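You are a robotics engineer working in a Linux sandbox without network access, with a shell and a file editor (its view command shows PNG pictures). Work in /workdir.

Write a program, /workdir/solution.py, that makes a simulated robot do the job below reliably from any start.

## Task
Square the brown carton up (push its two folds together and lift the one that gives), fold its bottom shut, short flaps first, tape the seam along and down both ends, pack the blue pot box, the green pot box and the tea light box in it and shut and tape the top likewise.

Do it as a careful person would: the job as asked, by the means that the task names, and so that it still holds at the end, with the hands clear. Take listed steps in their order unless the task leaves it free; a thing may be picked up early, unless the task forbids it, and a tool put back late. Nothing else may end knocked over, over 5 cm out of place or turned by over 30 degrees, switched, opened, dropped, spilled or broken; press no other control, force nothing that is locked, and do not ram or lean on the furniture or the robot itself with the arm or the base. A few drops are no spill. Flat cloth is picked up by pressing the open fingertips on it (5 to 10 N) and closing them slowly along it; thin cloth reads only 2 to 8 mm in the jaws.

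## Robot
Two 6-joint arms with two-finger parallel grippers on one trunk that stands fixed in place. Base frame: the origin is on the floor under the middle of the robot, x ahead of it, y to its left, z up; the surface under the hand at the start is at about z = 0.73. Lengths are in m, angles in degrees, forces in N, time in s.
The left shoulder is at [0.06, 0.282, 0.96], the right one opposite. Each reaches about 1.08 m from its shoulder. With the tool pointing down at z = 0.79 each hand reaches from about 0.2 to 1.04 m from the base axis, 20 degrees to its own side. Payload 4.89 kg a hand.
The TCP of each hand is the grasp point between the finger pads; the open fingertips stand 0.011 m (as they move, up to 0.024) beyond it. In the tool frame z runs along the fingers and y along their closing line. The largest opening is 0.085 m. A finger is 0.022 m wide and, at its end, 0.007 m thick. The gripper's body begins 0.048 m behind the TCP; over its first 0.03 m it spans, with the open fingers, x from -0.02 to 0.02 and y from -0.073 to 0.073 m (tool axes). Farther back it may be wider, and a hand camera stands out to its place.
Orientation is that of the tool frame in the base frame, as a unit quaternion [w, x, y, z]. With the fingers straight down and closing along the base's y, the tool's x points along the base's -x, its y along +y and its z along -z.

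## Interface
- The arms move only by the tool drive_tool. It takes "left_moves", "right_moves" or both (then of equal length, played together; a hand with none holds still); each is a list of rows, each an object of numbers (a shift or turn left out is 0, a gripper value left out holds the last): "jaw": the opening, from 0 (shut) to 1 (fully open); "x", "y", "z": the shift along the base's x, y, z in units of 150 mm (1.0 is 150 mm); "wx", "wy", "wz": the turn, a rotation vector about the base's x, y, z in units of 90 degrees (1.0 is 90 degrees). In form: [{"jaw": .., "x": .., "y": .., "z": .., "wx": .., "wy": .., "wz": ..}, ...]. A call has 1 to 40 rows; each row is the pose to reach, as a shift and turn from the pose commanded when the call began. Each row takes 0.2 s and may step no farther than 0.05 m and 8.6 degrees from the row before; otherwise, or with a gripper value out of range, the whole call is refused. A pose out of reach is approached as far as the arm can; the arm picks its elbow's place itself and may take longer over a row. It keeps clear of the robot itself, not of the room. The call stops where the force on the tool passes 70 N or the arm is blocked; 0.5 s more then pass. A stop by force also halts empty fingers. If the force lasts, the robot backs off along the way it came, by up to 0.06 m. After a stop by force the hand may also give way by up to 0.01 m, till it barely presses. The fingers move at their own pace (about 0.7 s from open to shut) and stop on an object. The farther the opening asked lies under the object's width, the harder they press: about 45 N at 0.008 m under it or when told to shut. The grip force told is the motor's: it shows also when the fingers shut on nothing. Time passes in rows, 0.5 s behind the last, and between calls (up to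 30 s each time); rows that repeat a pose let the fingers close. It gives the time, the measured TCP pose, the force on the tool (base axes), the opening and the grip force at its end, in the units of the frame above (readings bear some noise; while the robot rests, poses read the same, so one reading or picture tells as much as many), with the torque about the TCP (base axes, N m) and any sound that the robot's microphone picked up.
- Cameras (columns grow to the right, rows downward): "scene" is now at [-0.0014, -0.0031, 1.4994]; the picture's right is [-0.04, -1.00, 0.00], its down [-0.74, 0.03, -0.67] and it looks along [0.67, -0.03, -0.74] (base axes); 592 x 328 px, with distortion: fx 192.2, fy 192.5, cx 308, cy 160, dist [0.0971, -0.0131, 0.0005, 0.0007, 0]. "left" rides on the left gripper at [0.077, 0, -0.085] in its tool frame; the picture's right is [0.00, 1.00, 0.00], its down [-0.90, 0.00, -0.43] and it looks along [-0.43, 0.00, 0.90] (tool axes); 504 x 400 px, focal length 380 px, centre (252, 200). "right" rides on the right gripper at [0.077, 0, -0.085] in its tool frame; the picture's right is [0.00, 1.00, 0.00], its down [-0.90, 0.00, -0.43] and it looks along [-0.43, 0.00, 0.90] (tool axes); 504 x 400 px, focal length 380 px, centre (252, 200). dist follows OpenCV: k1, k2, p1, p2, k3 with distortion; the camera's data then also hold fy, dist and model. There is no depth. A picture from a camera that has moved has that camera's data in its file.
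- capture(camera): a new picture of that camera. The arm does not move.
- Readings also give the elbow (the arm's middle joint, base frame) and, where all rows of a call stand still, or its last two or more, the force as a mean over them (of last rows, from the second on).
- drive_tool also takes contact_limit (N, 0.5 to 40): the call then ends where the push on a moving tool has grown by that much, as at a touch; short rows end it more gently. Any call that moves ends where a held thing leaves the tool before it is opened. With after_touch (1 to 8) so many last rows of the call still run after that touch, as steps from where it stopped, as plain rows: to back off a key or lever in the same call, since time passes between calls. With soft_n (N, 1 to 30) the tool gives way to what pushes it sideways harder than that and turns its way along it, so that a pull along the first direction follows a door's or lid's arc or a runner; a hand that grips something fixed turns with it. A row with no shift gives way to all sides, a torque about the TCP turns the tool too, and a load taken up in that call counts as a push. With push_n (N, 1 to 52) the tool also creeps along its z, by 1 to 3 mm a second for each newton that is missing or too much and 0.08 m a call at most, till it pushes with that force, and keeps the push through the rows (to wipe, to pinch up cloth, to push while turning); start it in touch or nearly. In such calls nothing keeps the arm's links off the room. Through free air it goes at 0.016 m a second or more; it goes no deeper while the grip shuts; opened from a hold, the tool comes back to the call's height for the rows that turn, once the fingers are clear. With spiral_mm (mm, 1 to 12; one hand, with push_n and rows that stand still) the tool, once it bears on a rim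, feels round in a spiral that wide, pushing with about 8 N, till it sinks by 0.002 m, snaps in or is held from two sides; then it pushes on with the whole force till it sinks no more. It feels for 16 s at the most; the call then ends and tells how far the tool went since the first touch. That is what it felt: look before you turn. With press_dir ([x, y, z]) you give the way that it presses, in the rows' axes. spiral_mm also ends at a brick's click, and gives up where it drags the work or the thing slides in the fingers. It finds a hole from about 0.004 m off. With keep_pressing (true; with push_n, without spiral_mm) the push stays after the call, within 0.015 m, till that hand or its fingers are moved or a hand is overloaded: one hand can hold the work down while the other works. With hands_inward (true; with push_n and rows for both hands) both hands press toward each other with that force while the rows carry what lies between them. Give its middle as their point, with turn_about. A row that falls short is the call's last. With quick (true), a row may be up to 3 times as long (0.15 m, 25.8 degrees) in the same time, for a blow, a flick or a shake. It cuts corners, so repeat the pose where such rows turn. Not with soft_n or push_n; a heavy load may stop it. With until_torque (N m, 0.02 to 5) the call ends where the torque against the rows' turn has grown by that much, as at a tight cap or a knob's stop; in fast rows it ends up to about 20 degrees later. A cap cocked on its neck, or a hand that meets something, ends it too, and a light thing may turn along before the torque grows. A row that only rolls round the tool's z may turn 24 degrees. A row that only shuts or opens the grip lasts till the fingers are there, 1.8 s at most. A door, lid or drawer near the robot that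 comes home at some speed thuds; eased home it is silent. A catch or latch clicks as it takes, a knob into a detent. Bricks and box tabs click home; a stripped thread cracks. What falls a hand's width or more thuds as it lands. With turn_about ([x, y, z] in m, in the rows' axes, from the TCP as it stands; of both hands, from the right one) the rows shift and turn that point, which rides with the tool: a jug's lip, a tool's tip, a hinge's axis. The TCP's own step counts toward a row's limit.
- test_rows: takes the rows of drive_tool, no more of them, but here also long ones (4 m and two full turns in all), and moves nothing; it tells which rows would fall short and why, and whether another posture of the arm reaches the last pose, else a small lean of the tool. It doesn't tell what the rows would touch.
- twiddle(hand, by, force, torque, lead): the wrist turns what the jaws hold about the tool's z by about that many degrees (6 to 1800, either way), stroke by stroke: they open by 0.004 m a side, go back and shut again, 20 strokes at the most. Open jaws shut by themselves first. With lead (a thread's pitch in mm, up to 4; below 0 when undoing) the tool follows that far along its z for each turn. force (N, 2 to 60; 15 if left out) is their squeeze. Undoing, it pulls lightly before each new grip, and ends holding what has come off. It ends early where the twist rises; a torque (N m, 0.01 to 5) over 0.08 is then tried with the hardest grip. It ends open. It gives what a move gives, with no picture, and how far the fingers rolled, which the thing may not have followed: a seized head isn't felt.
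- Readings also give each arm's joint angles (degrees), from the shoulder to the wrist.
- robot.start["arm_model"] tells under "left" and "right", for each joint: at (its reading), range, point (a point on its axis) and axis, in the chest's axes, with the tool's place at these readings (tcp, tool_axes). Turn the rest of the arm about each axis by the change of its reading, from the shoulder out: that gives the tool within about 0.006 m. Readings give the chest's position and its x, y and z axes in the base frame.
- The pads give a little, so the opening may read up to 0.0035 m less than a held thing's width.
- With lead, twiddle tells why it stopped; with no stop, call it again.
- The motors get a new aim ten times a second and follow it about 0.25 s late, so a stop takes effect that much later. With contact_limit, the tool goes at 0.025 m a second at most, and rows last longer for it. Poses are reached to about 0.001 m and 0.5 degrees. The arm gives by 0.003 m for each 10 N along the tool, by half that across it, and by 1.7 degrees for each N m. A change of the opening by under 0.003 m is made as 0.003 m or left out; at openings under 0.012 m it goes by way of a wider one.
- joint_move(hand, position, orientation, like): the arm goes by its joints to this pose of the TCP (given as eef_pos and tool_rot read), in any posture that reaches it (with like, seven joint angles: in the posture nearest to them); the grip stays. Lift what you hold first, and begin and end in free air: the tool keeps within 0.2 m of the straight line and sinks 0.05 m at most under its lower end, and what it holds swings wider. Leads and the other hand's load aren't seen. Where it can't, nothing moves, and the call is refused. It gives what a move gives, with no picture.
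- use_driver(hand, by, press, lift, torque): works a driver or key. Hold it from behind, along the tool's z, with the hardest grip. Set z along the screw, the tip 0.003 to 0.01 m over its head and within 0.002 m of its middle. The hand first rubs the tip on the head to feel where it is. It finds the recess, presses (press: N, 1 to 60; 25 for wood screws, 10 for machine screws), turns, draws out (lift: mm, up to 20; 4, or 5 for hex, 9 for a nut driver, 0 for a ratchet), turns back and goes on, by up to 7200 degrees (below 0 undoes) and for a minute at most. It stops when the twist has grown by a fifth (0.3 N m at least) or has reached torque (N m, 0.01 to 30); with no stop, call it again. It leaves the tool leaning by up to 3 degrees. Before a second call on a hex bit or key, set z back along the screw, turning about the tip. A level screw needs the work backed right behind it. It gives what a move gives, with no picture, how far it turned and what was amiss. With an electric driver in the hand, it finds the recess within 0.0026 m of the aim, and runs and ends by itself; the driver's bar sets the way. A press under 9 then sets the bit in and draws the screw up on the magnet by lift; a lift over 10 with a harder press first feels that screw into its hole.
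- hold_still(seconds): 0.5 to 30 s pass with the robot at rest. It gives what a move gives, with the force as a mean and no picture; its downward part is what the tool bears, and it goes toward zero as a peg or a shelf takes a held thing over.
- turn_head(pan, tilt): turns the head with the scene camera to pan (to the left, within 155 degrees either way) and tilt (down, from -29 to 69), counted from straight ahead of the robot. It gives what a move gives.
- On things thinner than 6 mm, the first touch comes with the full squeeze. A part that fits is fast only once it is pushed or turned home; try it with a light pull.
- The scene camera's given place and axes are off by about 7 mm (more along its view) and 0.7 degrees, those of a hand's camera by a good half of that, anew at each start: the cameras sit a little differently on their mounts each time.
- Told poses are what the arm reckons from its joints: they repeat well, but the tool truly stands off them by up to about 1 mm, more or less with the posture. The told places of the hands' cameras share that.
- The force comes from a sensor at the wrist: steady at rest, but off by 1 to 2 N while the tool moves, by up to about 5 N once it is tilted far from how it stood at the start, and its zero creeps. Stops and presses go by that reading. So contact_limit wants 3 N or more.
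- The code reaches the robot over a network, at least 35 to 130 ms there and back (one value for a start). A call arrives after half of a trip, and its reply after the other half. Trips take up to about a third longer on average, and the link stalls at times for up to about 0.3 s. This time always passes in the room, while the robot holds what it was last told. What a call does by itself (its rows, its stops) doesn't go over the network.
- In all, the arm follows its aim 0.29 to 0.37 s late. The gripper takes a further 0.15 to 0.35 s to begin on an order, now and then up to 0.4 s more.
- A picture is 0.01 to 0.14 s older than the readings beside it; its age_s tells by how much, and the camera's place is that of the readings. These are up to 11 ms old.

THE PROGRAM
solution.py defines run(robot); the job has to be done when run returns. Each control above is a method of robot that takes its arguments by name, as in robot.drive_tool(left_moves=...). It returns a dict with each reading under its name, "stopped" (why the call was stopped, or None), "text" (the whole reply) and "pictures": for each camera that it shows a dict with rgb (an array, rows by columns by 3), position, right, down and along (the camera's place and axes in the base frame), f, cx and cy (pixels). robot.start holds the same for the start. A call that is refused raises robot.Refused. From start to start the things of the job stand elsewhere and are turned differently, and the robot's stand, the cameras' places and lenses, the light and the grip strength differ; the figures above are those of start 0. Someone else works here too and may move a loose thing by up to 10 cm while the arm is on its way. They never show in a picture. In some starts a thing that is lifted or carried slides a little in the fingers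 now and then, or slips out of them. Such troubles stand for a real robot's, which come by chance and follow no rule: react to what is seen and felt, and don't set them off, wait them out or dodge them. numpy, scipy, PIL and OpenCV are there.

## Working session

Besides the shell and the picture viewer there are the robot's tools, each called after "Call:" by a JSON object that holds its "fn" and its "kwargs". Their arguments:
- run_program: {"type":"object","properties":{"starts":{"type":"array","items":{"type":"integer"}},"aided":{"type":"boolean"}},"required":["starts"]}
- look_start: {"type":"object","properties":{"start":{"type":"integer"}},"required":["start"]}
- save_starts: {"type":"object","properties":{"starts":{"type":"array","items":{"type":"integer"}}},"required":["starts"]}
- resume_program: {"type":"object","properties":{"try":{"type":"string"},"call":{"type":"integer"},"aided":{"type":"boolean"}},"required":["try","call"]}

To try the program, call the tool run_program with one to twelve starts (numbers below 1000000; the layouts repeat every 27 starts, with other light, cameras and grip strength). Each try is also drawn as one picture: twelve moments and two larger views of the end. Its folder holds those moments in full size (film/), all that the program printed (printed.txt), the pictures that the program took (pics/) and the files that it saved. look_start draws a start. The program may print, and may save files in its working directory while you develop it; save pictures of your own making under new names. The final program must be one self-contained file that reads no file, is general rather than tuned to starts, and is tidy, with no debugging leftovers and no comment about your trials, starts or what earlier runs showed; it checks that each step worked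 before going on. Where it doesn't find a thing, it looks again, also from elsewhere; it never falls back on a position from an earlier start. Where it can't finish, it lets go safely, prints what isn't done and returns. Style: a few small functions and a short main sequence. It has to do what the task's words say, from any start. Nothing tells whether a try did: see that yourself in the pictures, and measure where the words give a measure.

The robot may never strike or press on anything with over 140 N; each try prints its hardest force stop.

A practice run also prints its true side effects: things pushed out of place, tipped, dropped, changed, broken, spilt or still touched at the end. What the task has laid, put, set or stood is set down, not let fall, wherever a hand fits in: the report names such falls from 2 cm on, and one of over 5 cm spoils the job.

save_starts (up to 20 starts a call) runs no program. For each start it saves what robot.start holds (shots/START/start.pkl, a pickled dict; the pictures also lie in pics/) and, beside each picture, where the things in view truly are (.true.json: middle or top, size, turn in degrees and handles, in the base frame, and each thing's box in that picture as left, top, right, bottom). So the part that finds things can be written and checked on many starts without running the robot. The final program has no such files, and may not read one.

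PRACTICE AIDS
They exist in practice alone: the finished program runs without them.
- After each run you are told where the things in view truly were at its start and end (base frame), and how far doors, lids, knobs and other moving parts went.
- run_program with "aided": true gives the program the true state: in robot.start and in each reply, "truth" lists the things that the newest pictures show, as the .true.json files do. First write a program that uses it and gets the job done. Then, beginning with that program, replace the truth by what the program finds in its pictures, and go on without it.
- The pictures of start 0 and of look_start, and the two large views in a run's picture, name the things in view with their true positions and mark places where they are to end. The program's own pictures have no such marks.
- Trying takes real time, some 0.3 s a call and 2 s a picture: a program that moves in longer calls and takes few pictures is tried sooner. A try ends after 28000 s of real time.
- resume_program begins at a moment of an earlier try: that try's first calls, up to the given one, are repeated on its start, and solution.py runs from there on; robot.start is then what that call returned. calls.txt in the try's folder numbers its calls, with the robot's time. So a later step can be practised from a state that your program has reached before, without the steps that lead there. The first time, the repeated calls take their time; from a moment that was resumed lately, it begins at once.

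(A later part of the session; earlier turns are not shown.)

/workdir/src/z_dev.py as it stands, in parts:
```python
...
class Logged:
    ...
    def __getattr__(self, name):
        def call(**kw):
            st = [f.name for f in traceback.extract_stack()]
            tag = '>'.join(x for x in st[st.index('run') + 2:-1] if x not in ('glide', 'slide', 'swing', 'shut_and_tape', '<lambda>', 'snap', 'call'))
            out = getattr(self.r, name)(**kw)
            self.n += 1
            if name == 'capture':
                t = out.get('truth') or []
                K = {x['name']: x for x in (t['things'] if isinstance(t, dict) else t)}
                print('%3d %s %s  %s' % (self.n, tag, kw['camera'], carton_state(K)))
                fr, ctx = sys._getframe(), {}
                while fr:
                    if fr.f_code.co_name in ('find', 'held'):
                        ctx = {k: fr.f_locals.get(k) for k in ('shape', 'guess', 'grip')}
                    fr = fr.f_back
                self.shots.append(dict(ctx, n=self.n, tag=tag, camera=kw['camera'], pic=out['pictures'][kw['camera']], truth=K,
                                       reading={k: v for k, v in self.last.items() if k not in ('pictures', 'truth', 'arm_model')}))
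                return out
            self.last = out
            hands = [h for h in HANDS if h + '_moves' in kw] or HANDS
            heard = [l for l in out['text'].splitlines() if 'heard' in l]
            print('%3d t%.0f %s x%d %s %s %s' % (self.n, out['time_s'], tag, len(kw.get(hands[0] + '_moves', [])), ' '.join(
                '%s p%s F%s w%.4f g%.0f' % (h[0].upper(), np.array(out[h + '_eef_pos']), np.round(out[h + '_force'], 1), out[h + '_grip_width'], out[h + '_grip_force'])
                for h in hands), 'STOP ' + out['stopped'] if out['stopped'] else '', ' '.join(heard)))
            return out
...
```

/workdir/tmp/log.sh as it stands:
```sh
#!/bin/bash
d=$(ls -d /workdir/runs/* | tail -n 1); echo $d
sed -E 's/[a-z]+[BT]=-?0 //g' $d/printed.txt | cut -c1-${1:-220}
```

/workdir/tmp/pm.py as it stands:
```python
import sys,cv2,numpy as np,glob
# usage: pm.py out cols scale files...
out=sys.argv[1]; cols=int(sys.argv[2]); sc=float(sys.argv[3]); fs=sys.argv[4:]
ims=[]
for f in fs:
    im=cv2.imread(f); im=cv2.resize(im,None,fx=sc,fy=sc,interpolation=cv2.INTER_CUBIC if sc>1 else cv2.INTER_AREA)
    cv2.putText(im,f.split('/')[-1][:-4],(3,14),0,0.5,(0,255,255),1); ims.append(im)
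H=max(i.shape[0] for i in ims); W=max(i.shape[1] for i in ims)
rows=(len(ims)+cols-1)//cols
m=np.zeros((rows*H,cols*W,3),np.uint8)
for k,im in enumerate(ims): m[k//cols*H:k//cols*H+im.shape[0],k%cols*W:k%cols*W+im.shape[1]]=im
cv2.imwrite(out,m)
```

Call:
{"fn": "run_program", "kwargs": {"starts": [4], "aided": true}}

```text
start 4: the program ran to its end; ended at 243 s after 127 calls; force stops 0; side effects: tape gun is still touched; picture: runs/036_start4/film.png
truly, at the start (base frame, m): brown carton middle [0.624, 0.172, 0.744], turned -131.0 degrees; blue pot box middle [0.505, -0.244, 0.763], turned -149.0 degrees; brown carton inside top [0.59, 0.202, 0.815], turned -131.0 degrees; green pot box middle [0.302, 0.008, 0.763], turned 87.0 degrees; tea light box middle [0.371, -0.048, 0.76], turned 59.0 degrees; brown carton right top flap middle [0.575, -0.01, 0.746], turned to -0.0 degrees (shut 90.0, open 0.0); brown carton back top flap middle [0.597, 0.01, 0.753], turned to 0.0 degrees (shut 90.0, open 0.0); brown carton left bottom flap middle [0.581, 0.249, 0.75], turned to 0.0 degrees (shut 90.0, open 0.0); brown carton right wall middle [0.512, 0.044, 0.746], turned to 2.0 degrees (shut 90.0, open 0.0); brown carton front bottom flap middle [0.559, 0.229, 0.744], turned to 0.0 degrees (shut 90.0, open 0.0); brown carton back wall middle [0.532, 0.067, 0.753], turned to 178.0 degrees (shut 90.0, open 0.0); brown carton left wall middle [0.644, 0.195, 0.75], turned to 2.0 degrees (shut 90.0, open 0.0); red tape gun middle [0.843, 0.333, 0.771], turned -50.0 degrees; carton leaflet middle [0.842, -0.158, 0.863], turned -138.0 degrees; brown carton left top flap middle [0.706, 0.141, 0.75], turned to 0.0 degrees (shut 90.0, open 0.0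); brown carton back bottom flap middle [0.467, 0.123, 0.753], turned to 0.0 degrees (shut 90.0, open 0.0)
truly, at the end (base frame, m): brown carton middle [0.562, 0.213, 0.863], turned -140.0 degrees; blue pot box middle [0.505, -0.244, 0.763], turned -149.0 degrees; brown carton inside top [0.608, 0.157, 0.908], turned -140.0 degrees; green pot box middle [0.302, 0.008, 0.763], turned 87.0 degrees; tea light box middle [0.382, -0.102, 0.76], turned -44.0 degrees; brown carton right wall middle [0.53, 0.092, 0.863], turned to 89.6 degrees (shut 90.0, open 0.0); brown carton right bottom flap middle [0.556, 0.114, 0.903], turned to 102.3 degrees (shut 90.0, open 0.0); red tape gun middle [0.638, 0.173, 1.074], turned -144.0 degrees; brown carton right top flap middle [0.529, 0.092, 0.781], turned to -0.0 degrees (shut 90.0, open 0.0); brown carton back bottom flap middle [0.631, 0.129, 0.913], turned to 91.1 degrees (shut 90.0, open 0.0); brown carton back wall middle [0.653, 0.102, 0.863], turned to 90.4 degrees (shut 90.0, open 0.0); brown carton front bottom flap middle [0.585, 0.185, 0.914], turned to 91.0 degrees (shut 90.0, open 0.0); brown carton left bottom flap middle [0.659, 0.2, 0.904], turned to 100.7 degrees (shut 90.0, open 0.0); brown carton front top flap middle [0.562, 0.212, 0.777], turned to 0.7 degrees (shut 90.0, open 0.0); packing board middle [0.631, 0.116, 0.736], turned -135.0 degrees; brown carton left wall middle [0.686, 0.222, 0.863], turned to 89.6 degrees (shut 90.0, open 0.0)
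truly, parts that move: brown carton right top flap turns from 90 (shut) to 0 (open) degrees: -0 at the start, -0 to -0 on the way, -0 at the end; brown carton back top flap turns from 90 (shut) to 0 (open) degrees: 0 at the start, -0.7 to 1.2 on the way, -0 at the end; brown carton left bottom flap turns from 90 (shut) to 0 (open) degrees: 0 at the start, 0 to 172 on the way, 100.7 at the end; brown carton right wall turns from 90 (shut) to 0 (open) degrees: 2 at the start, 2 to 135 on the way, 89.6 at the end; brown carton front bottom flap turns from 90 (shut) to 0 (open) degrees: 0 at the start, -1.5 to 92.1 on the way, 91 at the end; brown carton back wall turns from 90 (shut) to 0 (open) degrees: 178 at the start, 45 to 178 on the way, 90.4 at the end; brown carton left wall turns from 90 (shut) to 0 (open) degrees: 2 at the start, 2 to 135 on the way, 89.6 at the end; brown carton left top flap turns from 90 (shut) to 0 (open) degrees: 0 at the start, 0 to 0 on the way, 0 at the end
p[0.484 0.032 1.122] F[ 1.  -1.3 -4.2] w0.0220 g24  
110 t219 step>run_tape>roll_on_top>roll x9 L p[0.529 0.072 1.13 ] F[ 1.  -0.9 -2.9] w0.0220 g24  
111 t222 step>run_tape>roll_on_top>roll x9 L p[0.576 0.115 1.138] F[-0.5 -1.8 10.3] w0.0220 g23  heard: snap, rip, rip
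112 t224 step>run_tape>roll_on_top>roll x10 L p[0.626 0.159 1.137] F[-0.6 -1.6  9.3] w0.0220 g24  
113 t227 step>run_tape>roll_on_top>roll x10 L p[0.677 0.205 1.122] F[ 0.1 -0.8  5.6] w0.0220 g24  heard: rip, rip
114 t229 step>run_tape>travel x5 R p[0.52  0.045 0.973] F[-0.3 -0.1 -1.3] w0.0000 g19  
115 t231 step>run_tape>feel x5 R p[0.52  0.044 0.941] F[-0.5  0.7 -0.9] w0.0000 g19  
116 t232 step>run_tape>feel x3 R p[0.52  0.045 0.933] F[-0.9  0.7 -1.1] w0.0000 g20  
117 t233 step>run_tape>feel x3 R p[0.52  0.045 0.93 ] F[-0.5  1.  -1.4] w0.0000 g20  
118 t234 step>run_tape>feel x3 R p[0.52  0.045 0.927] F[-1.1 -0.2 -0.7] w0.0000 g19  
119 t236 step>run_tape>feel x3 R p[0.52  0.045 0.924] F[-0.3  0.8 -0.8] w0.0000 g19  
120 t237 step>run_tape>feel x3 R p[0.52  0.045 0.921] F[-0.7  0.3 -0.9] w0.0000 g19  
121 t238 step>run_tape>feel x3 R p[0.521 0.045 0.918] F[-0.3  0.4 -1.2] w0.0000 g20  
122 t240 step>run_tape>feel x3 R p[0.521 0.046 0.915] F[-0.3  1.1 -1.5] w0.0000 g20  
123 t241 step>run_tape>feel x3 R p[0.521 0.045 0.912] F[-0.5  0.4 -1. ] w0.0000 g19  
124 t242 step>run_tape>feel x3 R p[0.52  0.045 0.909] F[-0.6  0.5 -0.9] w0.0000 g20  
Traceback (most recent call last):
  File "solution.py", line 1110, in run
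    plain_run(logged)
    ~~~~~~~~~^^^^^^^^
  File "solution.py", line 994, in run
    step()
    ~~~~^^
  File "solution.py", line 955, in shut_and_tape
    self.run_tape()
    ~~~~~~~~~~~~~^^
  File "solution.py", line 1087, in step
    return plain(job, *args)
  File "solution.py", line 936, in run_tape
    arms.feel(lambda gap: on_seam(carton, -0.06, self.yaw, gap), [0.008, *np.arange(0, -0.025, -0.003)], {'right': Z}, 14)
    ~~~~~~~~~^^^^^^^^^^^^^^^^^^^^^^^^^^^^^^^^^^^^^^^^^^^^^^^^^^^^^^^^^^^^^^^^^^^^^^^^^^^^^^^^^^^^^^^^^^^^^^^^^^^^^^^^^^^^^
  File "solution.py", line 227, in feel
    raise Trouble('nothing was felt where something should be')
<run_path>.Trouble: nothing was felt where something should be

125  scene  bbf=91.1 btf=-0.0 bw=90.4 fbf=91.0 ftf=0.7 lw=89.6 rbf=102.3 rtf=-0.0 rw=89.6
126  left  bbf=91.1 btf=-0.0 bw=90.4 fbf=91.0 ftf=0.7 lbf=100.7 rbf=102.3 rtf=-0.0 rw=89.6
127  right  bbf=91.1 bw=90.4 fbf=91.0 ftf=0.7 lbf=100.7 lw=89.6 rbf=102.3 rtf=-0.0 rw=89.6
```

```bash
cd /workdir; sed -i "s/'<lambda>', 'snap', 'call'/'<lambda>', 'snap', 'call', 'step'/" src/z_dev.py; bash tmp/log.sh 200 | sed -n '62,125p' | sed 's/step>//'; python3 tmp/pm.py tmp/m.png 4 0.85 $(ls runs/036_start4/pics/*.png | tail -n 12)
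```

```text
 56 t102 fold_short_flaps>approach>travel x14 L p[0.654 0.209 1.027] F[-0.1  0.2  0.1] w0.0000 g20 R p[ 0.459 -0.011  1.028] F[-0.8  0.2 -0.1] w0.0000 g18  
 57 fold_short_flaps>approach>find left  bbf=0.0 btf=0.3 bw=82.1 fbf=0.0 ftf=-0.0 lbf=0.0 ltf=0.0 lw=97.9 rbf=-0.0 rtf=-0.0 rw=97.9
 58 fold_short_flaps>approach>find right  bbf=0.0 btf=0.3 bw=82.1 fbf=0.0 ftf=-0.0 lbf=0.0 ltf=0.0 lw=97.9 rbf=-0.0 rtf=-0.0 rw=97.9
  find open carton off [0.0 0.0 0.0 mm 0.0 deg]
 59 t111 fold_short_flaps x29 L p[0.604 0.151 0.898] F[-1.8 -1.   2.8] w0.0000 g14 R p[0.509 0.045 0.898] F[2.  2.  4.1] w0.0000 g15  
 60 t113 fold_short_flaps>feel x3 L p[0.606 0.154 0.895] F[-1.8 -1.7  2.4] w0.0000 g14 R p[0.508 0.044 0.895] F[1.3 2.1 3.5] w0.0000 g14  
 61 t114 fold_short_flaps>feel x3 L p[0.608 0.156 0.893] F[-1.3 -1.5  2.3] w0.0000 g14 R p[0.506 0.041 0.893] F[2.1 2.6 1.8] w0.0000 g14  
 62 t115 fold_short_flaps>feel x3 L p[0.61  0.158 0.891] F[-1.2 -1.6  1.5] w0.0000 g14 R p[0.504 0.039 0.891] F[1.9 2.4 1.4] w0.0000 g14  
 63 t117 fold_short_flaps>feel x3 L p[0.612 0.161 0.89 ] F[-1.7 -1.5  0.8] w0.0000 g14 R p[0.502 0.037 0.891] F[2.2 3.1 2.8] w0.0000 g14  
 64 t118 fold_short_flaps>feel x3 L p[0.612 0.161 0.889] F[-6.8 -7.   3.7] w0.0000 g14 R p[0.501 0.036 0.89 ] F[7.  7.5 2.6] w0.0000 g14  
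 65 t121 fold_short_flaps x14 L p[0.601 0.149 1.031] F[ 0.   0.5 -0.2] w0.0000 g19 R p[0.512 0.049 1.031] F[-1.2  1.2 -0.6] w0.0000 g18  
 66 t126 fold_long_flaps>approach>travel x21 L p[0.434 0.168 0.981] F[1.1 0.1 0.2] w0.0000 g20 R p[ 0.639 -0.015  0.982] F[0.5 0.2 0.1] w0.0000 g18  
 67 fold_long_flaps>approach>find left  bbf=-1.5 btf=0.2 bw=91.3 fbf=-1.5 ftf=0.2 lbf=100.3 ltf=0.0 lw=88.7 rbf=101.5 rtf=-0.0 rw=88.7
 68 fold_long_flaps>approach>find right  bbf=-1.5 btf=0.2 bw=91.3 fbf=-1.5 ftf=0.2 lbf=100.3 ltf=0.0 lw=88.7 rbf=101.5 rtf=-0.0 rw=88.7
  find half-shut carton off [0.5 0.1 0.0 mm -6.2 deg]
 69 t129 fold_long_flaps>approach>locate>travel x9 R p[0.523 0.099 1.127] F[-1.6  0.   0.6] w0.0852 g0  
 70 fold_long_flaps>approach>locate>find right  bbf=-1.5 btf=0.2 bw=91.3 fbf=-1.5 ftf=0.2 lbf=100.3 ltf=0.0 lw=88.7 rbf=101.5 rtf=-0.0 rw=88.7
  find half-shut carton off [0.0 0.0 0.0 mm -0.0 deg]
 71 t132 fold_long_flaps>approach>travel x9 L p[0.443 0.181 0.982] F[ 0.6 -0.2 -0.3] w0.0000 g20 R p[ 0.627 -0.022  0.982] F[ 0.7  1.2 -0.7] w0.0000 g19  
 72 fold_long_flaps>approach>find left  bbf=-1.5 btf=0.2 bw=91.3 fbf=-1.5 ftf=0.2 lbf=100.3 ltf=0.0 lw=88.7 rbf=101.5 rtf=-0.0 rw=88.7
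 73 fold_long_flaps>approach>find right  bbf=-1.5 btf=0.2 bw=91.3 fbf=-1.5 ftf=0.2 lbf=100.3 ltf=0.0 lw=88.7 rtf=-0.0 rw=88.7
  find half-shut carton off [0.0 0.0 0.0 mm -0.0 deg]
 74 t137 fold_long_flaps x12 L p[0.506 0.111 0.946] F[-1.5  3.7  8.1] w0.0000 g14 R p[0.564 0.047 0.946] F[ 2.8 -3.   4.9] w0.0000 g14  
 75 t138 fold_long_flaps>feel x3 L p[0.507 0.11  0.946] F[-1.9  2.7  7.5] w0.0000 g14  
 76 t140 fold_long_flaps>feel x3 L p[0.507 0.11  0.944] F[-1.7  2.1  7.7] w0.0000 g14  
 77 t141 fold_long_flaps>feel x3 L p[0.507 0.11  0.941] F[0.1 1.1 8.7] w0.0000 g14  
 78 t142 fold_long_flaps>feel x3 L p[0.507 0.11  0.941] F[-0.5  0.8 16. ] w0.0000 g14  
 79 t144 fold_long_flaps x6 R p[ 0.614 -0.009  0.983] F[-0.8  0.4 -0.4] w0.0000 g19  
 80 t151 fold_long_flaps>travel x30 R p[0.693 0.019 0.938] F[-0.7  0.4 -1.6] w0.0000 g20  
 81 t158 fold_long_flaps x14 R p[0.602 0.121 0.941] F[ 1.6 -2.4  5. ] w0.0000 g14  
 82 t159 fold_long_flaps>feel x3 R p[0.602 0.121 0.94 ] F[ 1.6 -2.1  4.9] w0.0000 g14  
 83 t161 fold_long_flaps>feel x3 R p[0.602 0.121 0.939] F[ 0.6 -2.5 16.9] w0.0000 g14  
 84 t162 fold_long_flaps x5 L p[0.475 0.143 0.99 ] F[ 1.3 -0.7  0.3] w0.0000 g20  
 85 t165 fold_long_flaps>locate>travel x11 L p[0.516 0.136 1.123] F[ 0.   0.2 -0.7] w0.0848 g0  
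 86 fold_long_flaps>locate>find left  bbf=91.7 btf=-0.2 bw=91.1 fbf=89.4 ftf=1.0 lbf=105.6 ltf=0.0 lw=88.9 rbf=115.5 rw=88.9
  find shut carton off [-0.4 -3.4 0.0 mm -0.1 deg]
 87 t169 take_gun>locate>travel x13 L p[0.802 0.37  0.947] F[-0.1  0.3 -0.3] w0.0848 g0  
 88 take_gun>locate>find left  bbf=91.7 btf=-0.2 bw=91.0 fbf=89.4 lbf=105.8 ltf=0.0 lw=89.0 rtf=-0.0 rw=89.0
  find tape gun off [-0.0 -0.0 0.0 mm -0.0 deg]
 89 t176 take_gun>approach>travel x29 L p[0.751 0.415 0.843] F[ 1.2 -0.9  0.4] w0.0508 g0  
 90 take_gun>approach>find left  bbf=91.7 btf=-0.2 bw=91.0 fbf=89.3 lbf=105.9 ltf=0.0 lw=89.0 rtf=-0.0 rw=89.0
  find tape gun off [-0.0 -0.0 0.0 mm -0.0 deg]
 91 t180 take_gun x6 L p[0.788 0.371 0.774] F[ 1.4 -0.7  0.3] w0.0508 g0  
 92 t182 take_gun>wait x6 L p[0.788 0.371 0.774] F[0.5 0.  0.2] w0.0220 g24  
 93 t185 take_gun x7 L p[0.787 0.371 0.864] F[ 0.9 -0.7 -4.1] w0.0220 g24  
 94 t194 run_tape>travel x40 L p[ 0.309 -0.029  1.188] F[ 1.2 -0.6 -3.9] w0.0220 g24  
 95 t196 run_tape>travel x7 L p[ 0.372 -0.069  1.069] F[ 1.2 -0.9 -4.1] w0.0220 g24  
 96 run_tape>held left  bbf=91.7 btf=-0.2 bw=91.0 fbf=89.3 lbf=106.3 ltf=0.0 lw=89.0 rtf=-0.0 rw=89.0
  held {'name': 'red tape gun', 'centre': [0.378, -0.065, 0.999], 'size': [0.307, 0.125, 0.058], 'yaw': 42.0, 'tilt': 90, 'foot_top_z': [0.833, 1.165], 'handles': [[0.366, -0.076, 1.093]]} expected ce
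 97 t197 run_tape>feel x4 L p[ 0.38  -0.061  1.044] F[ 0.9 -1.2 -3.8] w0.0220 g24  
 98 t199 run_tape>feel x4 L p[ 0.393 -0.049  1.044] F[ 0.6 -0.8 -3.6] w0.0220 g24  
 99 t200 run_tape>feel x3 L p[ 0.395 -0.047  1.044] F[ 1.3 -1.1 -4.1] w0.0220 g24  
100 t201 run_tape>feel x3 L p[ 0.397 -0.045  1.044] F[-1.1 -2.3 -3.8] w0.0220 g23  
101 t203 run_tape>feel x3 L p[ 0.399 -0.044  1.044] F[-1.7 -3.9 -4.5] w0.0220 g24  
102 t204 run_tape>feel x3 L p[ 0.401 -0.042  1.045] F[-3.6 -4.9 -3.6] w0.0220 g24  
103 t205 run_tape>feel x3 L p[ 0.402 -0.041  1.045] F[-4.  -5.9 -3.7] w0.0220 g24  
104 t208 run_tape>roll x11 L p[ 0.407 -0.036  1.111] F[-4.5 -5.2  0.2] w0.0220 g24  heard: rip, rip
105 t210 run_tape>roll_on_top>roll x3 L p[ 0.416 -0.028  1.117] F[ -9.2 -11.3   9.8] w0.0236 g24  
106 t211 run_tape>roll_on_top>roll x4 L p[ 0.43  -0.016  1.121] F[-10.7 -14.3  22.4] w0.0288 g22  
107 t213 run_tape>roll_on_top>roll x5 L p[0.45  0.002 1.126] F[ -7.9 -11.3  21. ] w0.0356 g22  
108 t215 run_tape>let_go_of_seam x7 R p[0.677 0.037 1.008] F[-1.2  1.2 -1.4] w0.0000 g20  
109 t217 run_tape>roll_on_top>roll x7 L p[0.484 0.032 1.122] F[ 1.  -1.3 -4.2] w0.0220 g24  
110 t219 run_tape>roll_on_top>roll x9 L p[0.529 0.072 1.13 ] F[ 1.  -0.9 -2.9] w0.0220 g24  
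111 t222 run_tape>roll_on_top>roll x9 L p[0.576 0.115 1.138] F[-0.5 -1.8 10.3] w0.0220 g23  heard: snap, rip, rip
```

View /workdir/tmp/m.png

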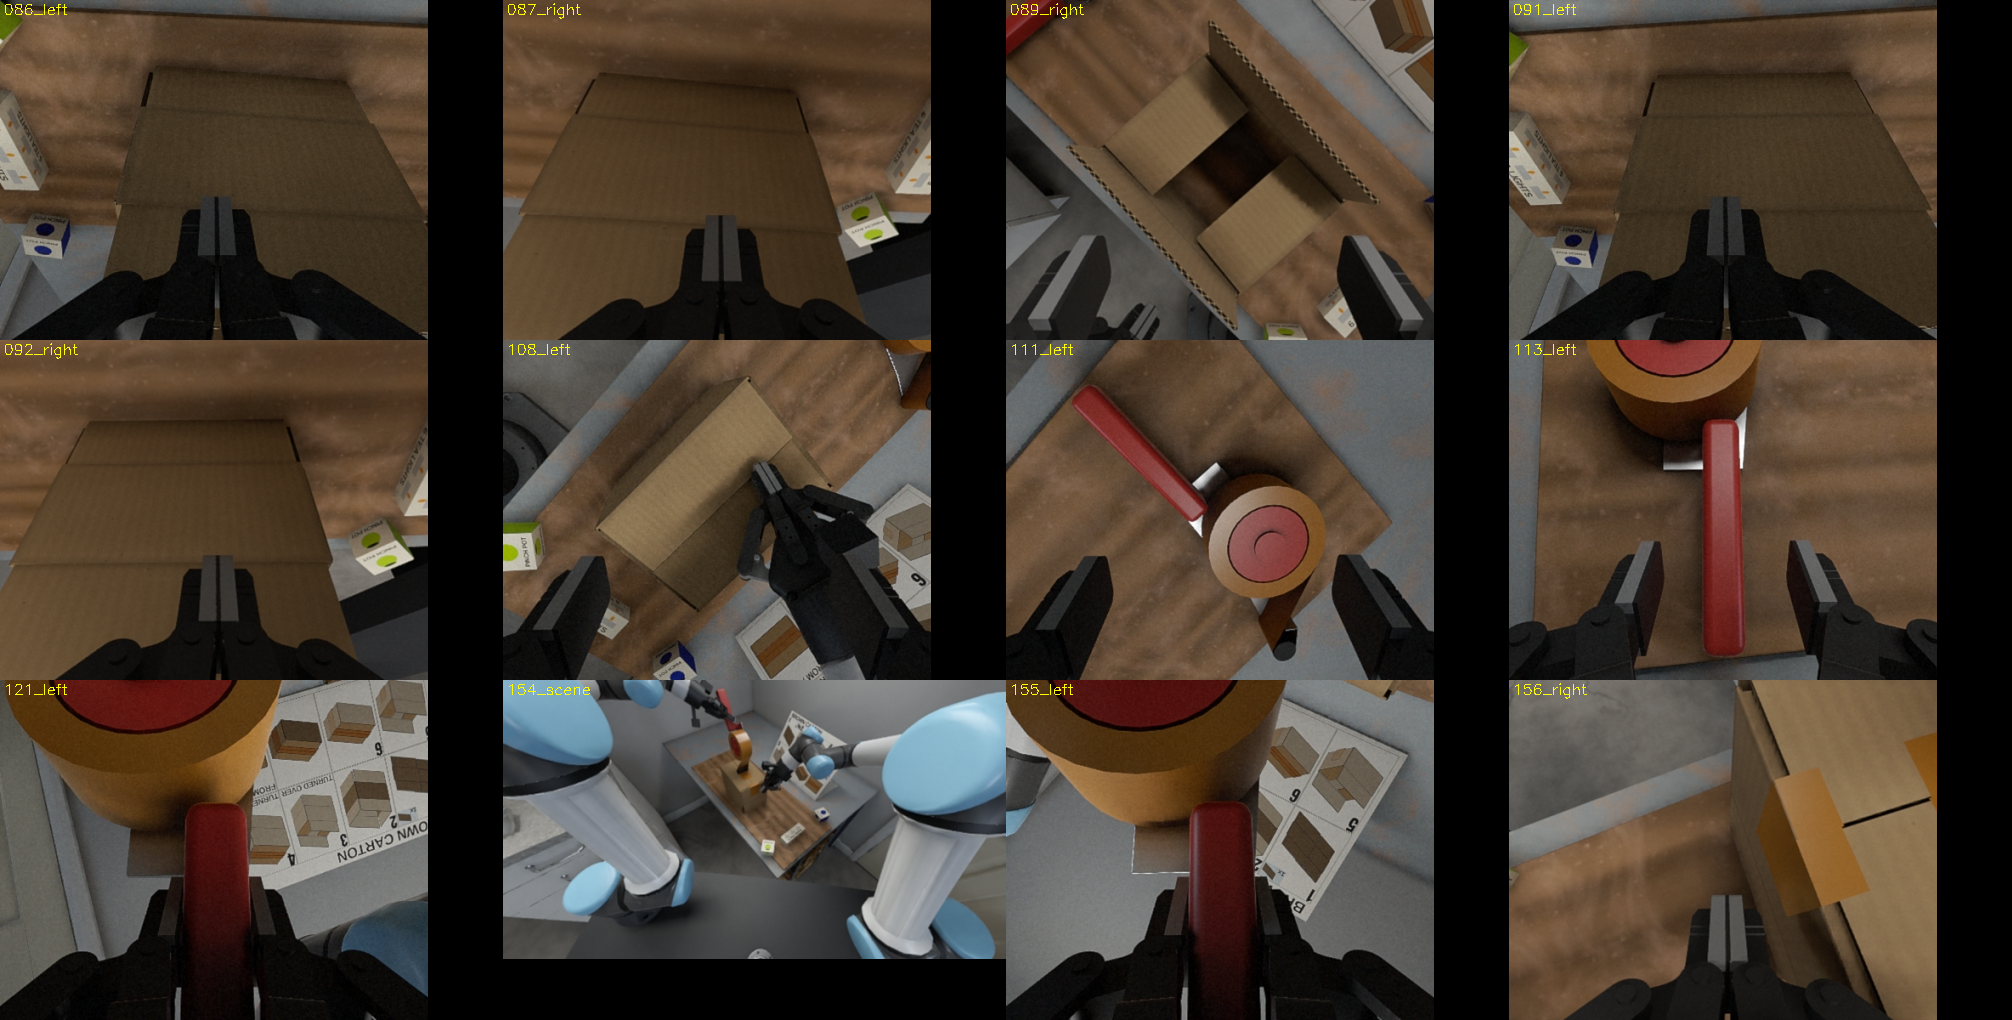

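```bash
cd /workdir; grep "held {" runs/036_start4/printed.txt; for r in 022 023 025; do echo == $r; awk '/^def run/,0' runs/${r}_start4/solution.py | cut -c1-230;  sed -E 's/[a-z]+[BT]=-?0 //g' runs/${r}_start4/printed.txt | cut -c1-150 | head -60; done; grep -n "def grip_in_gun" -A8 dev.py lib0.py | head -40; grep -n "def gun_at" -A8 dev.py lib0.py | head -30
```

```text
  held {'name': 'red tape gun', 'centre': [0.378, -0.065, 0.999], 'size': [0.307, 0.125, 0.058], 'yaw': 42.0, 'tilt': 90, 'foot_top_z': [0.833, 1.165], 'handles': [[0.366, -0.076, 1.093]]} expected centre [ 0.378 -0.067  1.001] handle [ 0.367 -0.077  1.095]
== 022
def run(robot):
    a=Arms(robot)
    top=np.array([0.593,0.129,0.9175]); t=heading(32); l=np.cross(Z,t); G=grip_in_gun(46,-0.065,0.002)
    def g(s,u,e=70,k=0): return gun_at(top+t*s+Z*u+l*k,t,e)@G
    a.swing({'left':[g(0.25,0.06,70,0.22),g(0,0.05,70,0.11),g(-0.15,0.05,70,0.02)]}); fs(a,'via'); a.glide({'left':[g(-0.15,-0.055)]}); a.wait(['left']); fs(a,'ready')
    T=state(a,('scene','left')); print(T.get('red tape gun'),(g(-0.15,-0.055)@inv(G))[:3,3])
    F0=a.force('left')
    for s in np.arange(-0.125,-0.095,0.003):
        a.glide({'left':[g(s,-0.055)]*3},step=0.01); d=a.force('left')-F0; print('%.3f %.1f %.1f %.1f'%(s,d@t,d@l,d[2]),a.last['stopped'],a.force('right'))
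        if d@t<-6: break
    state(a,('scene','left'))
    for u in (-0.04,-0.025,-0.01):
        a.glide({'left':[g(s,u)]*3},step=0.005); d=a.force('left')-F0; print('u %.3f %.1f %.1f %.1f'%(u,d@t,d@l,d[2]),a.last['stopped'],a.force('right'))
    T=state(a,('scene','left','right')); print([k for k in T if 'carton' not in k])
via L [0.3701, 0.0154, 1.1482] F[1.0, -0.4, -3.5] e0.6/0.5 w0.022 R [0.6404, 0.1556, 0.9377] F[-2.3, 1.3, 15.1] e0.1/0.0 w0.052  
ready L [0.3811, -0.0017, 1.0437] F[0.8, -0.9, -3.9] e0.6/0.2 w0.022 R [0.6404, 0.1556, 0.9377] F[-2.3, 1.2, 15.3] e0.1/0.0 w0.052  
 | backB=91 backW=90 frontB=91 leftB=100 leftW=90 rightB=98 rightW=90 | ([0.556, 0.19, 0.863], -148.0, 90) 
{'name': 'red tape gun', 'centre': [0.387, 0.0, 0.975], 'size': [0.307, 0.125, 0.058], 'yaw': 31.0, 'tilt': 90, 'foot_top_z': [0.809, 1.14], 'handles'
-0.125 0.1 0.0 0.4 None [-2.3  0.7 15.5]
-0.122 -0.1 -0.3 -0.1 None [-2.3  0.8 15.3]
-0.119 -0.0 0.4 0.4 None [-2.2  0.6 15.3]
-0.116 -2.1 0.2 0.4 None [-2.   0.9 15.1]
-0.113 -3.7 -0.2 0.3 None [-1.5  1.1 15.3]
-0.110 -5.3 -0.2 0.6 None [-1.2  1.5 15. ]
-0.107 -6.8 -0.7 0.4 None [-0.7  1.6 15. ]
 | backB=91 backW=90 frontB=91 leftB=100 leftW=90 rightB=98 rightW=90 | ([0.556, 0.191, 0.863], -148.0, 90) 
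u -0.040 -5.6 -0.4 -0.9 None [-0.4  1.9 15. ]
u -0.025 -5.8 -0.5 -1.0 None [-0.1  2.2 15. ]
u -0.010 -5.2 0.1 -0.9 None [ 0.2  2.3 14.9]
 | backB=91 backW=90 frontB=91 leftB=100 leftW=90 rightB=98 rightW=90 | ([0.556, 0.191, 0.863], -148.0, 90) 
['blue pot box', 'green pot box', 'tea light box', 'red tape gun', 'packing board', 'kiln stack board']
== 023
def run(robot):
    a=Arms(robot)
    top=np.array([0.593,0.129,0.9175]); t=heading(32); l=np.cross(Z,t); G=grip_in_gun(46,-0.065,0.002)
    def g(s,u,e=70,k=0): return gun_at(top+t*s+Z*u+l*k,t,e)@G
    a.aim['left']=g(-0.107,-0.01)
    F0=np.array([0.8,-0.9,-3.9])
    def go(s,u,e=70):
        a.glide({'left':[g(s,u,e)]*3},step=0.005); d=a.force('left')-F0; print('s %.3f u %.3f F %.1f %.1f %.1f'%(s,u,d@t,d@l,d[2]),a.last['stopped'],a.force('right'))
    for s,u in ((-0.106,0),(-0.103,0.006),(-0.098,0.010),(-0.09,0.011),(-0.08,0.010),(-0.065,0.009),(-0.04,0.009)): go(s,u)
    T=state(a,('scene',)); print([k for k in T if 'carton' not in k])
    a.glide({'right':[holder(top,t,0.06,up=0.05),holder(top,t,0.06,side=0.1,up=0.1)]}); fs(a,'off'); state(a)
    V=viewing(top-0.1*t,l+0.8*t-0.8*Z,0.3,-Z)
    print(joints('right',V))
    a.swing({'right':[V]}); fs(a,'view'); T=state(a,('scene','right')); print([k for k in T if 'carton' not in k])
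s -0.106 u 0.000 F -5.9 -0.1 -1.0 None [ 0.5  2.5 14.9]
s -0.103 u 0.006 F -7.1 0.2 2.0 None [ 1.   2.8 14.7]
s -0.098 u 0.010 F 0.1 -0.6 5.2 None [ 0.4  2.6 14.9]
s -0.090 u 0.011 F -0.4 -0.2 4.3 None [ 0.4  2.2 14.8]
s -0.080 u 0.010 F -0.8 -0.6 6.4 None [ 0.6  2.3 14.9]
s -0.065 u 0.009 F -0.2 -0.2 6.9 None [ 0.4  2.1 14.6]
s -0.040 u 0.009 F -0.6 -0.1 6.9 None [-0.1  1.9 14.6]
 | backB=91 frontB=91 leftB=100 leftW=90 rightW=90 | ([0.557, 0.19, 0.863], -148.0, 90) 
['blue pot box', 'green pot box', 'tea light box', 'red tape gun', 'packing board', 'kiln stack board']
off L [0.4738, 0.0565, 1.1093] F[1.1, -0.9, -2.8] e1.8/1.3 w0.022 R [0.6951, 0.0695, 1.04] F[-1.5, 0.6, -1.1] e0.6/0.3 w0.051  
 | backB=91 frontB=91 leftB=100 leftW=90 rightW=90 | ([0.557, 0.19, 0.863], -148.0, 90) 
[ 11.9137  -0.6058 113.834  124.6859  59.4099 -68.2833]
view L [0.4738, 0.0566, 1.1093] F[1.4, -0.9, -3.6] e1.8/1.3 w0.022 R [0.4916, -0.0671, 1.0454] F[-0.8, 0.5, -1.2] e0.7/0.4 w0.051  
 | backB=91 backW=90 frontB=91 leftB=100 leftW=90 rightB=99 rightW=90 | ([0.557, 0.19, 0.863], -148.0, 90) 
['blue pot box', 'green pot box', 'tea light box', 'red tape gun', 'packing board']
== 025
def run(robot):
    a=Arms(robot)
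    top=np.array([0.593,0.129,0.9175]); t=heading(32); l=np.cross(Z,t); G=grip_in_gun(46,-0.065,0.002)
    def g(s,u,e=70,k=0): return gun_at(top+t*s+Z*u+l*k,t,e)@G
    a.aim['left']=g(-0.04,0.009)
    F0=np.array([0.8,-0.9,-3.9])
    def go(s,u,e=70,step=0.01):
        a.glide({'left':[g(s,u,e)]*3},step=step,deg=4); d=a.force('left')-F0; m=apply(a.measured('left')@inv(G),ROLLER)-top
        print('s %.3f u %.3f e %d F %.1f %.1f %.1f  at %.4f %.4f %.4f'%(s,u,e,d@t,d@l,d[2],m@t,m@l,m[2]),a.last['stopped'] or '',a.force('right'),[x for x in a.last['text'].split('\n') if 'heard' in x or 'sound' in x])
        return d
    def gun():
        gn=tru(robot.capture(camera='left')).get('red tape gun'); print('   gun in tool',apply(inv(a.measured('left')),gn['centre']),'handle',apply(inv(a.measured('left')),gn['handles'][0]),a.width('left'))
    print(apply(inv(G),[0,0,0])); gun(); go(-0.04,0.009); print(a.last['text'][-600:]); print([k for k in a.last if 'left' not in k and 'right' not in k])
    for s,u,e in ((-0.02,0.007,70),(0,0.007,75),(0.02,0.008,82),(0.04,0.009,90),(0.055,0.010,100),(0.07,0.011,110),(0.085,0.011,120)): go(s,u,e)
    gun()
    a.swing({'right':[holder(top,t,-0.06,side=0.03,up=0.07)]}); a.glide({'right':[holder(top,t,-0.06,up=0.004)]},step=0.015)
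    for k in range(8):
        a.glide({'right':[holder(top,t,-0.06,up=-0.003*k)]*2})
        if a.force('right')[2]>15: break
    fs(a,'hold'); state(a)
    for s,u,e in ((0.095,0.011,125),(0.105,0.011,130),(0.115,0.008,135),(0.122,0.002,140),(0.124,-0.008,145)): d0=go(s,u,e)
    gun()
    for s in np.arange(0.122,0.10,-0.002):
        if (go(s,-0.008,145)-d0)@t>5: break
    for u in (-0.02,-0.04,-0.058): go(s,u,145)
    gun()
    for e in range(141,104,-4):
        go(s,-0.058,e)
        if 'snap' in a.last['text']: break
    gun(); go(s+0.04,-0.058,e); go(s+0.05,0.03,e); state(a)
[ 0.0437 -0.018   0.0481]
   gun in tool [ 0.0457 -0.0174  0.0483] handle [-0.0198 -0.0004 -0.018 ] 0.022
s -0.040 u 0.009 e 70 F 0.4 -0.3 -0.1  at -0.0372 -0.0006 0.0130  [-0.8  0.4 -1.4] []
127.1, 164.6, 78.5, -39.7]
left_elbow: [-0.0079, 0.44, 1.379]
right_eef_pos: [0.4916, -0.0668, 1.0454]
right_tool_rot: [0.211, -0.637, 0.718, 0.186]
right_force: [-0.8, 0.4, -1.4]
right_mean force: [-0.81, 0.48, -1.15]
right_wrist_torque: [0.05, -0.1, 0.02]
right_grip_width: 0.0512
right_grip_force: 0.0
right_joint angles: [11.7, -0.7, 0.0, 114.2, 125.1, 59.2, -68.2]
right_elbow: [0.054, -0.414, 1.3851]
left joints allow a turn about the tool's z of: [130.0, -210.0]
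chest position: [0.0001, 0.0, 0.9601]
chest axes: [[1.0, 0.0, 0.0], [0.0, 1.0, 0.0], [0.0, 0.0, 1.0]]
head pan, tilt: [4.6, 55.8]
['stopped', 'text', 'time_s', 'chest position', 'chest axes', 'head pan, tilt', 'truth', 'pictures']
s -0.020 u 0.007 e 70 F -0.2 -0.2 3.0  at -0.0152 -0.0003 0.0132  [-0.7  0.4 -1.2] []
s 0.000 u 0.007 e 75 F -0.7 -0.2 4.7  at 0.0056 0.0001 0.0132  [-0.7  0.4 -1.2] ['heard: rip']
s 0.020 u 0.008 e 82 F -0.1 -0.3 6.4  at 0.0256 -0.0005 0.0134  [-0.7  0.6 -1.2] ['heard: rip']
s 0.040 u 0.009 e 90 F -0.3 0.1 7.1  at 0.0444 -0.0003 0.0139  [-0.8  0.8 -1. ] ['heard: rip']
s 0.055 u 0.010 e 100 F -0.6 -0.3 8.0  at 0.0584 0.0002 0.0143  [-1.1  0.9 -1. ] ['heard: rip']
s 0.070 u 0.011 e 110 F -0.3 -0.1 8.0  at 0.0714 0.0001 0.0144  [-1.2  0.7 -1.3] ['heard: rip']
s 0.085 u 0.011 e 120 F -0.1 0.8 7.7  at 0.0852 -0.0002 0.0143  [-1.3  0.6 -1.2] []
   gun in tool [ 0.0459 -0.0174  0.0486] handle [-0.0197 -0.0002 -0.0182] 0.022
hold L [0.726, 0.2152, 1.1248] F[0.7, -0.6, 3.5] e4.5/0.7 w0.022 R [0.54, 0.0904, 0.9374] F[-2.9, 0.5, 17.5] e9.3/1.2 w0.052  
 | backB=91 backW=90 frontB=91 leftB=100 leftW=90 rightB=99 rightW=90 | ([0.557, 0.191, 0.863], -148.0, 90) 
s 0.095 u 0.011 e 125 F -0.3 0.2 7.2  at 0.0939 0.0005 0.0140  [-2.9  0.6 17.8] ['heard: rip']
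s 0.105 u 0.011 e 130 F 1.4 0.1 1.1  at 0.1088 0.0005 0.0103  [-3.6  0.1 18.2] []
s 0.115 u 0.008 e 135 F 0.7 0.3 0.9  at 0.1177 -0.0006 0.0072  [-3.   0.1 18.2] []
s 0.122 u 0.002 e 140 F 0.7 0.3 0.7  at 0.1239 -0.0004 0.0009  [-3.   0.2 17.8] []
s 0.124 u -0.008 e 145 F 0.7 1.0 1.0  at 0.1265 -0.0007 -0.0091  [-3.   0.2 18.1] []
   gun in tool [ 0.0459 -0.017   0.0494] handle [-0.0201  0.     -0.0175] 0.022
s 0.122 u -0.008 e 145 F 1.1 0.3 0.8  at 0.1243 -0.0011 -0.0094  [-2.9  0.4 17.9] []
s 0.120 u -0.008 e 145 F 1.0 0.9 0.5  at 0.1221 -0.0010 -0.0095  [-2.7  0.1 18.2] []
s 0.118 u -0.008 e 145 F 1.0 0.8 0.6  at 0.1200 -0.0010 -0.0090  [-2.8  0.4 17.9] []
s 0.116 u -0.008 e 145 F 2.1 0.2 0.7  at 0.1194 -0.0008 -0.0100  [-3.2  0.  18.1] []
s 0.114 u -0.008 e 145 F 3.6 0.0 0.6  at 0.1191 -0.0006 -0.0113  [-3.1  0.  18.1] []
s 0.112 u -0.008 e 145 F 5.4 0.3 1.0  at 0.1185 -0.0009 -0.0120  [-3.2  0.1 18.2] ['heard: rip']
s 0.110 u -0.008 e 145 F 6.6 0.7 1.1  at 0.1179 -0.0014 -0.0132  [-3.5 -0.1 18.2] []
s 0.110 u -0.020 e 145 F 5.5 0.3 1.2  at 0.1179 -0.0008 -0.0243  [-3.6 -0.3 18.3] ['heard: rip']
s 0.110 u -0.040 e 145 F 6.2 0.4 1.2  at 0.1174 -0.0009 -0.0445  [-3.7 -0.4 18.4] ['heard: rip']
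s 0.110 u -0.058 e 145 F 6.0 0.5 1.9  at 0.1176 -0.0008 -0.0615  [-3.7 -0.5 18.3] []
   gun in tool [ 0.0471 -0.0166  0.0488] handle [-0.0191  0.0003 -0.0174] 0.022
s 0.110 u -0.058 e 141 F 5.4 1.0 0.6  at 0.1171 -0.0013 -0.0617  [-3.7 -0.5 18.3] []
s 0.110 u -0.058 e 137 F 4.9 0.5 0.3  at 0.1163 -0.0017 -0.0603  [-4.1 -0.4 18.3] []
s 0.110 u -0.058 e 133 F 4.6 -0.5 -0.1  at 0.1169 -0.0020 -0.0601  [-4.  -0.1 18.5] ['heard: snap']
   gun in tool [ 0.0471 -0.0167  0.0485] handle [-0.0193  0.     -0.0172] 0.022
s 0.150 u -0.058 e 133 F 0.2 0.6 0.6  at 0.1516 -0.0006 -0.0581  [-3.6 -0.4 18.4] []
s 0.160 u 0.030 e 133 F 0.6 0.6 0.5  at 0.1623 -0.0011 0.0296  [-3.4 -0.1 18. ] []
 | backB=91 backW=90 frontB=91 leftB=100 leftW=90 rightB=99 rightW=90 | ([0.557, 0.191, 0.863], -148.0, 90) 
dev.py:28:def grip_in_gun(al=40,a=-0.065,c=0.003): return shift(a,-0.018,c)@pointing([sind(al),0,-cosd(al)],np.array([cosd(al),0,sind(al)]))
dev.py-29-ROLLER=np.array([0.139,-0.049,0.0])
dev.py-30-def gun_at(centre,t,e):
dev.py-31-    a=-(Z*sind(e)-t*cosd(e)); c=np.cross(Z,t); 
dev.py-32-    return pose(centre,np.column_stack([a,np.cross(c,a),c]))@pose(-ROLLER)
dev.py-33-CAM=pose([0.077,0,-0.085])@pointing([-0.43,0,0.9],X)
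dev.py-34-def viewing(point,along,dist,up): return pose(point-unit(along)*dist)@pointing(along,up)@inv(CAM)
dev.py-35-def clamp(F,half,tilt,lean=22,d=0):
dev.py-36-    """F: frame at the grip axis' middle, x along it (towards the left hand), z up"""
--
lib0.py:78:def grip_in_gun(al=40,a=-0.065,c=0.003):
lib0.py-79-    s,k=np.sin(np.radians(al)),np.cos(np.radians(al))
lib0.py-80-    return T4([a,-0.018,c],frame([s,0,-k],[k,0,s]))
lib0.py-81-ROLLER=np.array([0.139,-0.049,0.0])
lib0.py-82-def gun_at(centre,n,t,psi):
lib0.py-83-    # roller centre at centre, surface normal n (into surface), travel t, normal at psi in the gun
lib0.py-84-    s,k=np.sin(np.radians(psi)),np.cos(np.radians(psi))
lib0.py-85-    a=k*n+s*t; bb=s*n-k*t; R=np.column_stack([a,bb,np.cross(a,bb)])
lib0.py-86-    return T4(centre-R@ROLLER,R)
dev.py:30:def gun_at(centre,t,e):
dev.py-31-    a=-(Z*sind(e)-t*cosd(e)); c=np.cross(Z,t); 
dev.py-32-    return pose(centre,np.column_stack([a,np.cross(c,a),c]))@pose(-ROLLER)
dev.py-33-CAM=pose([0.077,0,-0.085])@pointing([-0.43,0,0.9],X)
dev.py-34-def viewing(point,along,dist,up): return pose(point-unit(along)*dist)@pointing(along,up)@inv(CAM)
dev.py-35-def clamp(F,half,tilt,lean=22,d=0):
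dev.py-36-    """F: frame at the grip axis' middle, x along it (towards the left hand), z up"""
dev.py-37-    out={}
dev.py-38-    for h in HANDS:
--
lib0.py:82:def gun_at(centre,n,t,psi):
lib0.py-83-    # roller centre at centre, surface normal n (into surface), travel t, normal at psi in the gun
lib0.py-84-    s,k=np.sin(np.radians(psi)),np.cos(np.radians(psi))
lib0.py-85-    a=k*n+s*t; bb=s*n-k*t; R=np.column_stack([a,bb,np.cross(a,bb)])
lib0.py-86-    return T4(centre-R@ROLLER,R)
lib0.py-87-
lib0.py-88-import re
lib0.py-89-def play2(b,paths,**kw):
lib0.py-90-    """like play, but goes on after a 'held thing left' stop"""
```

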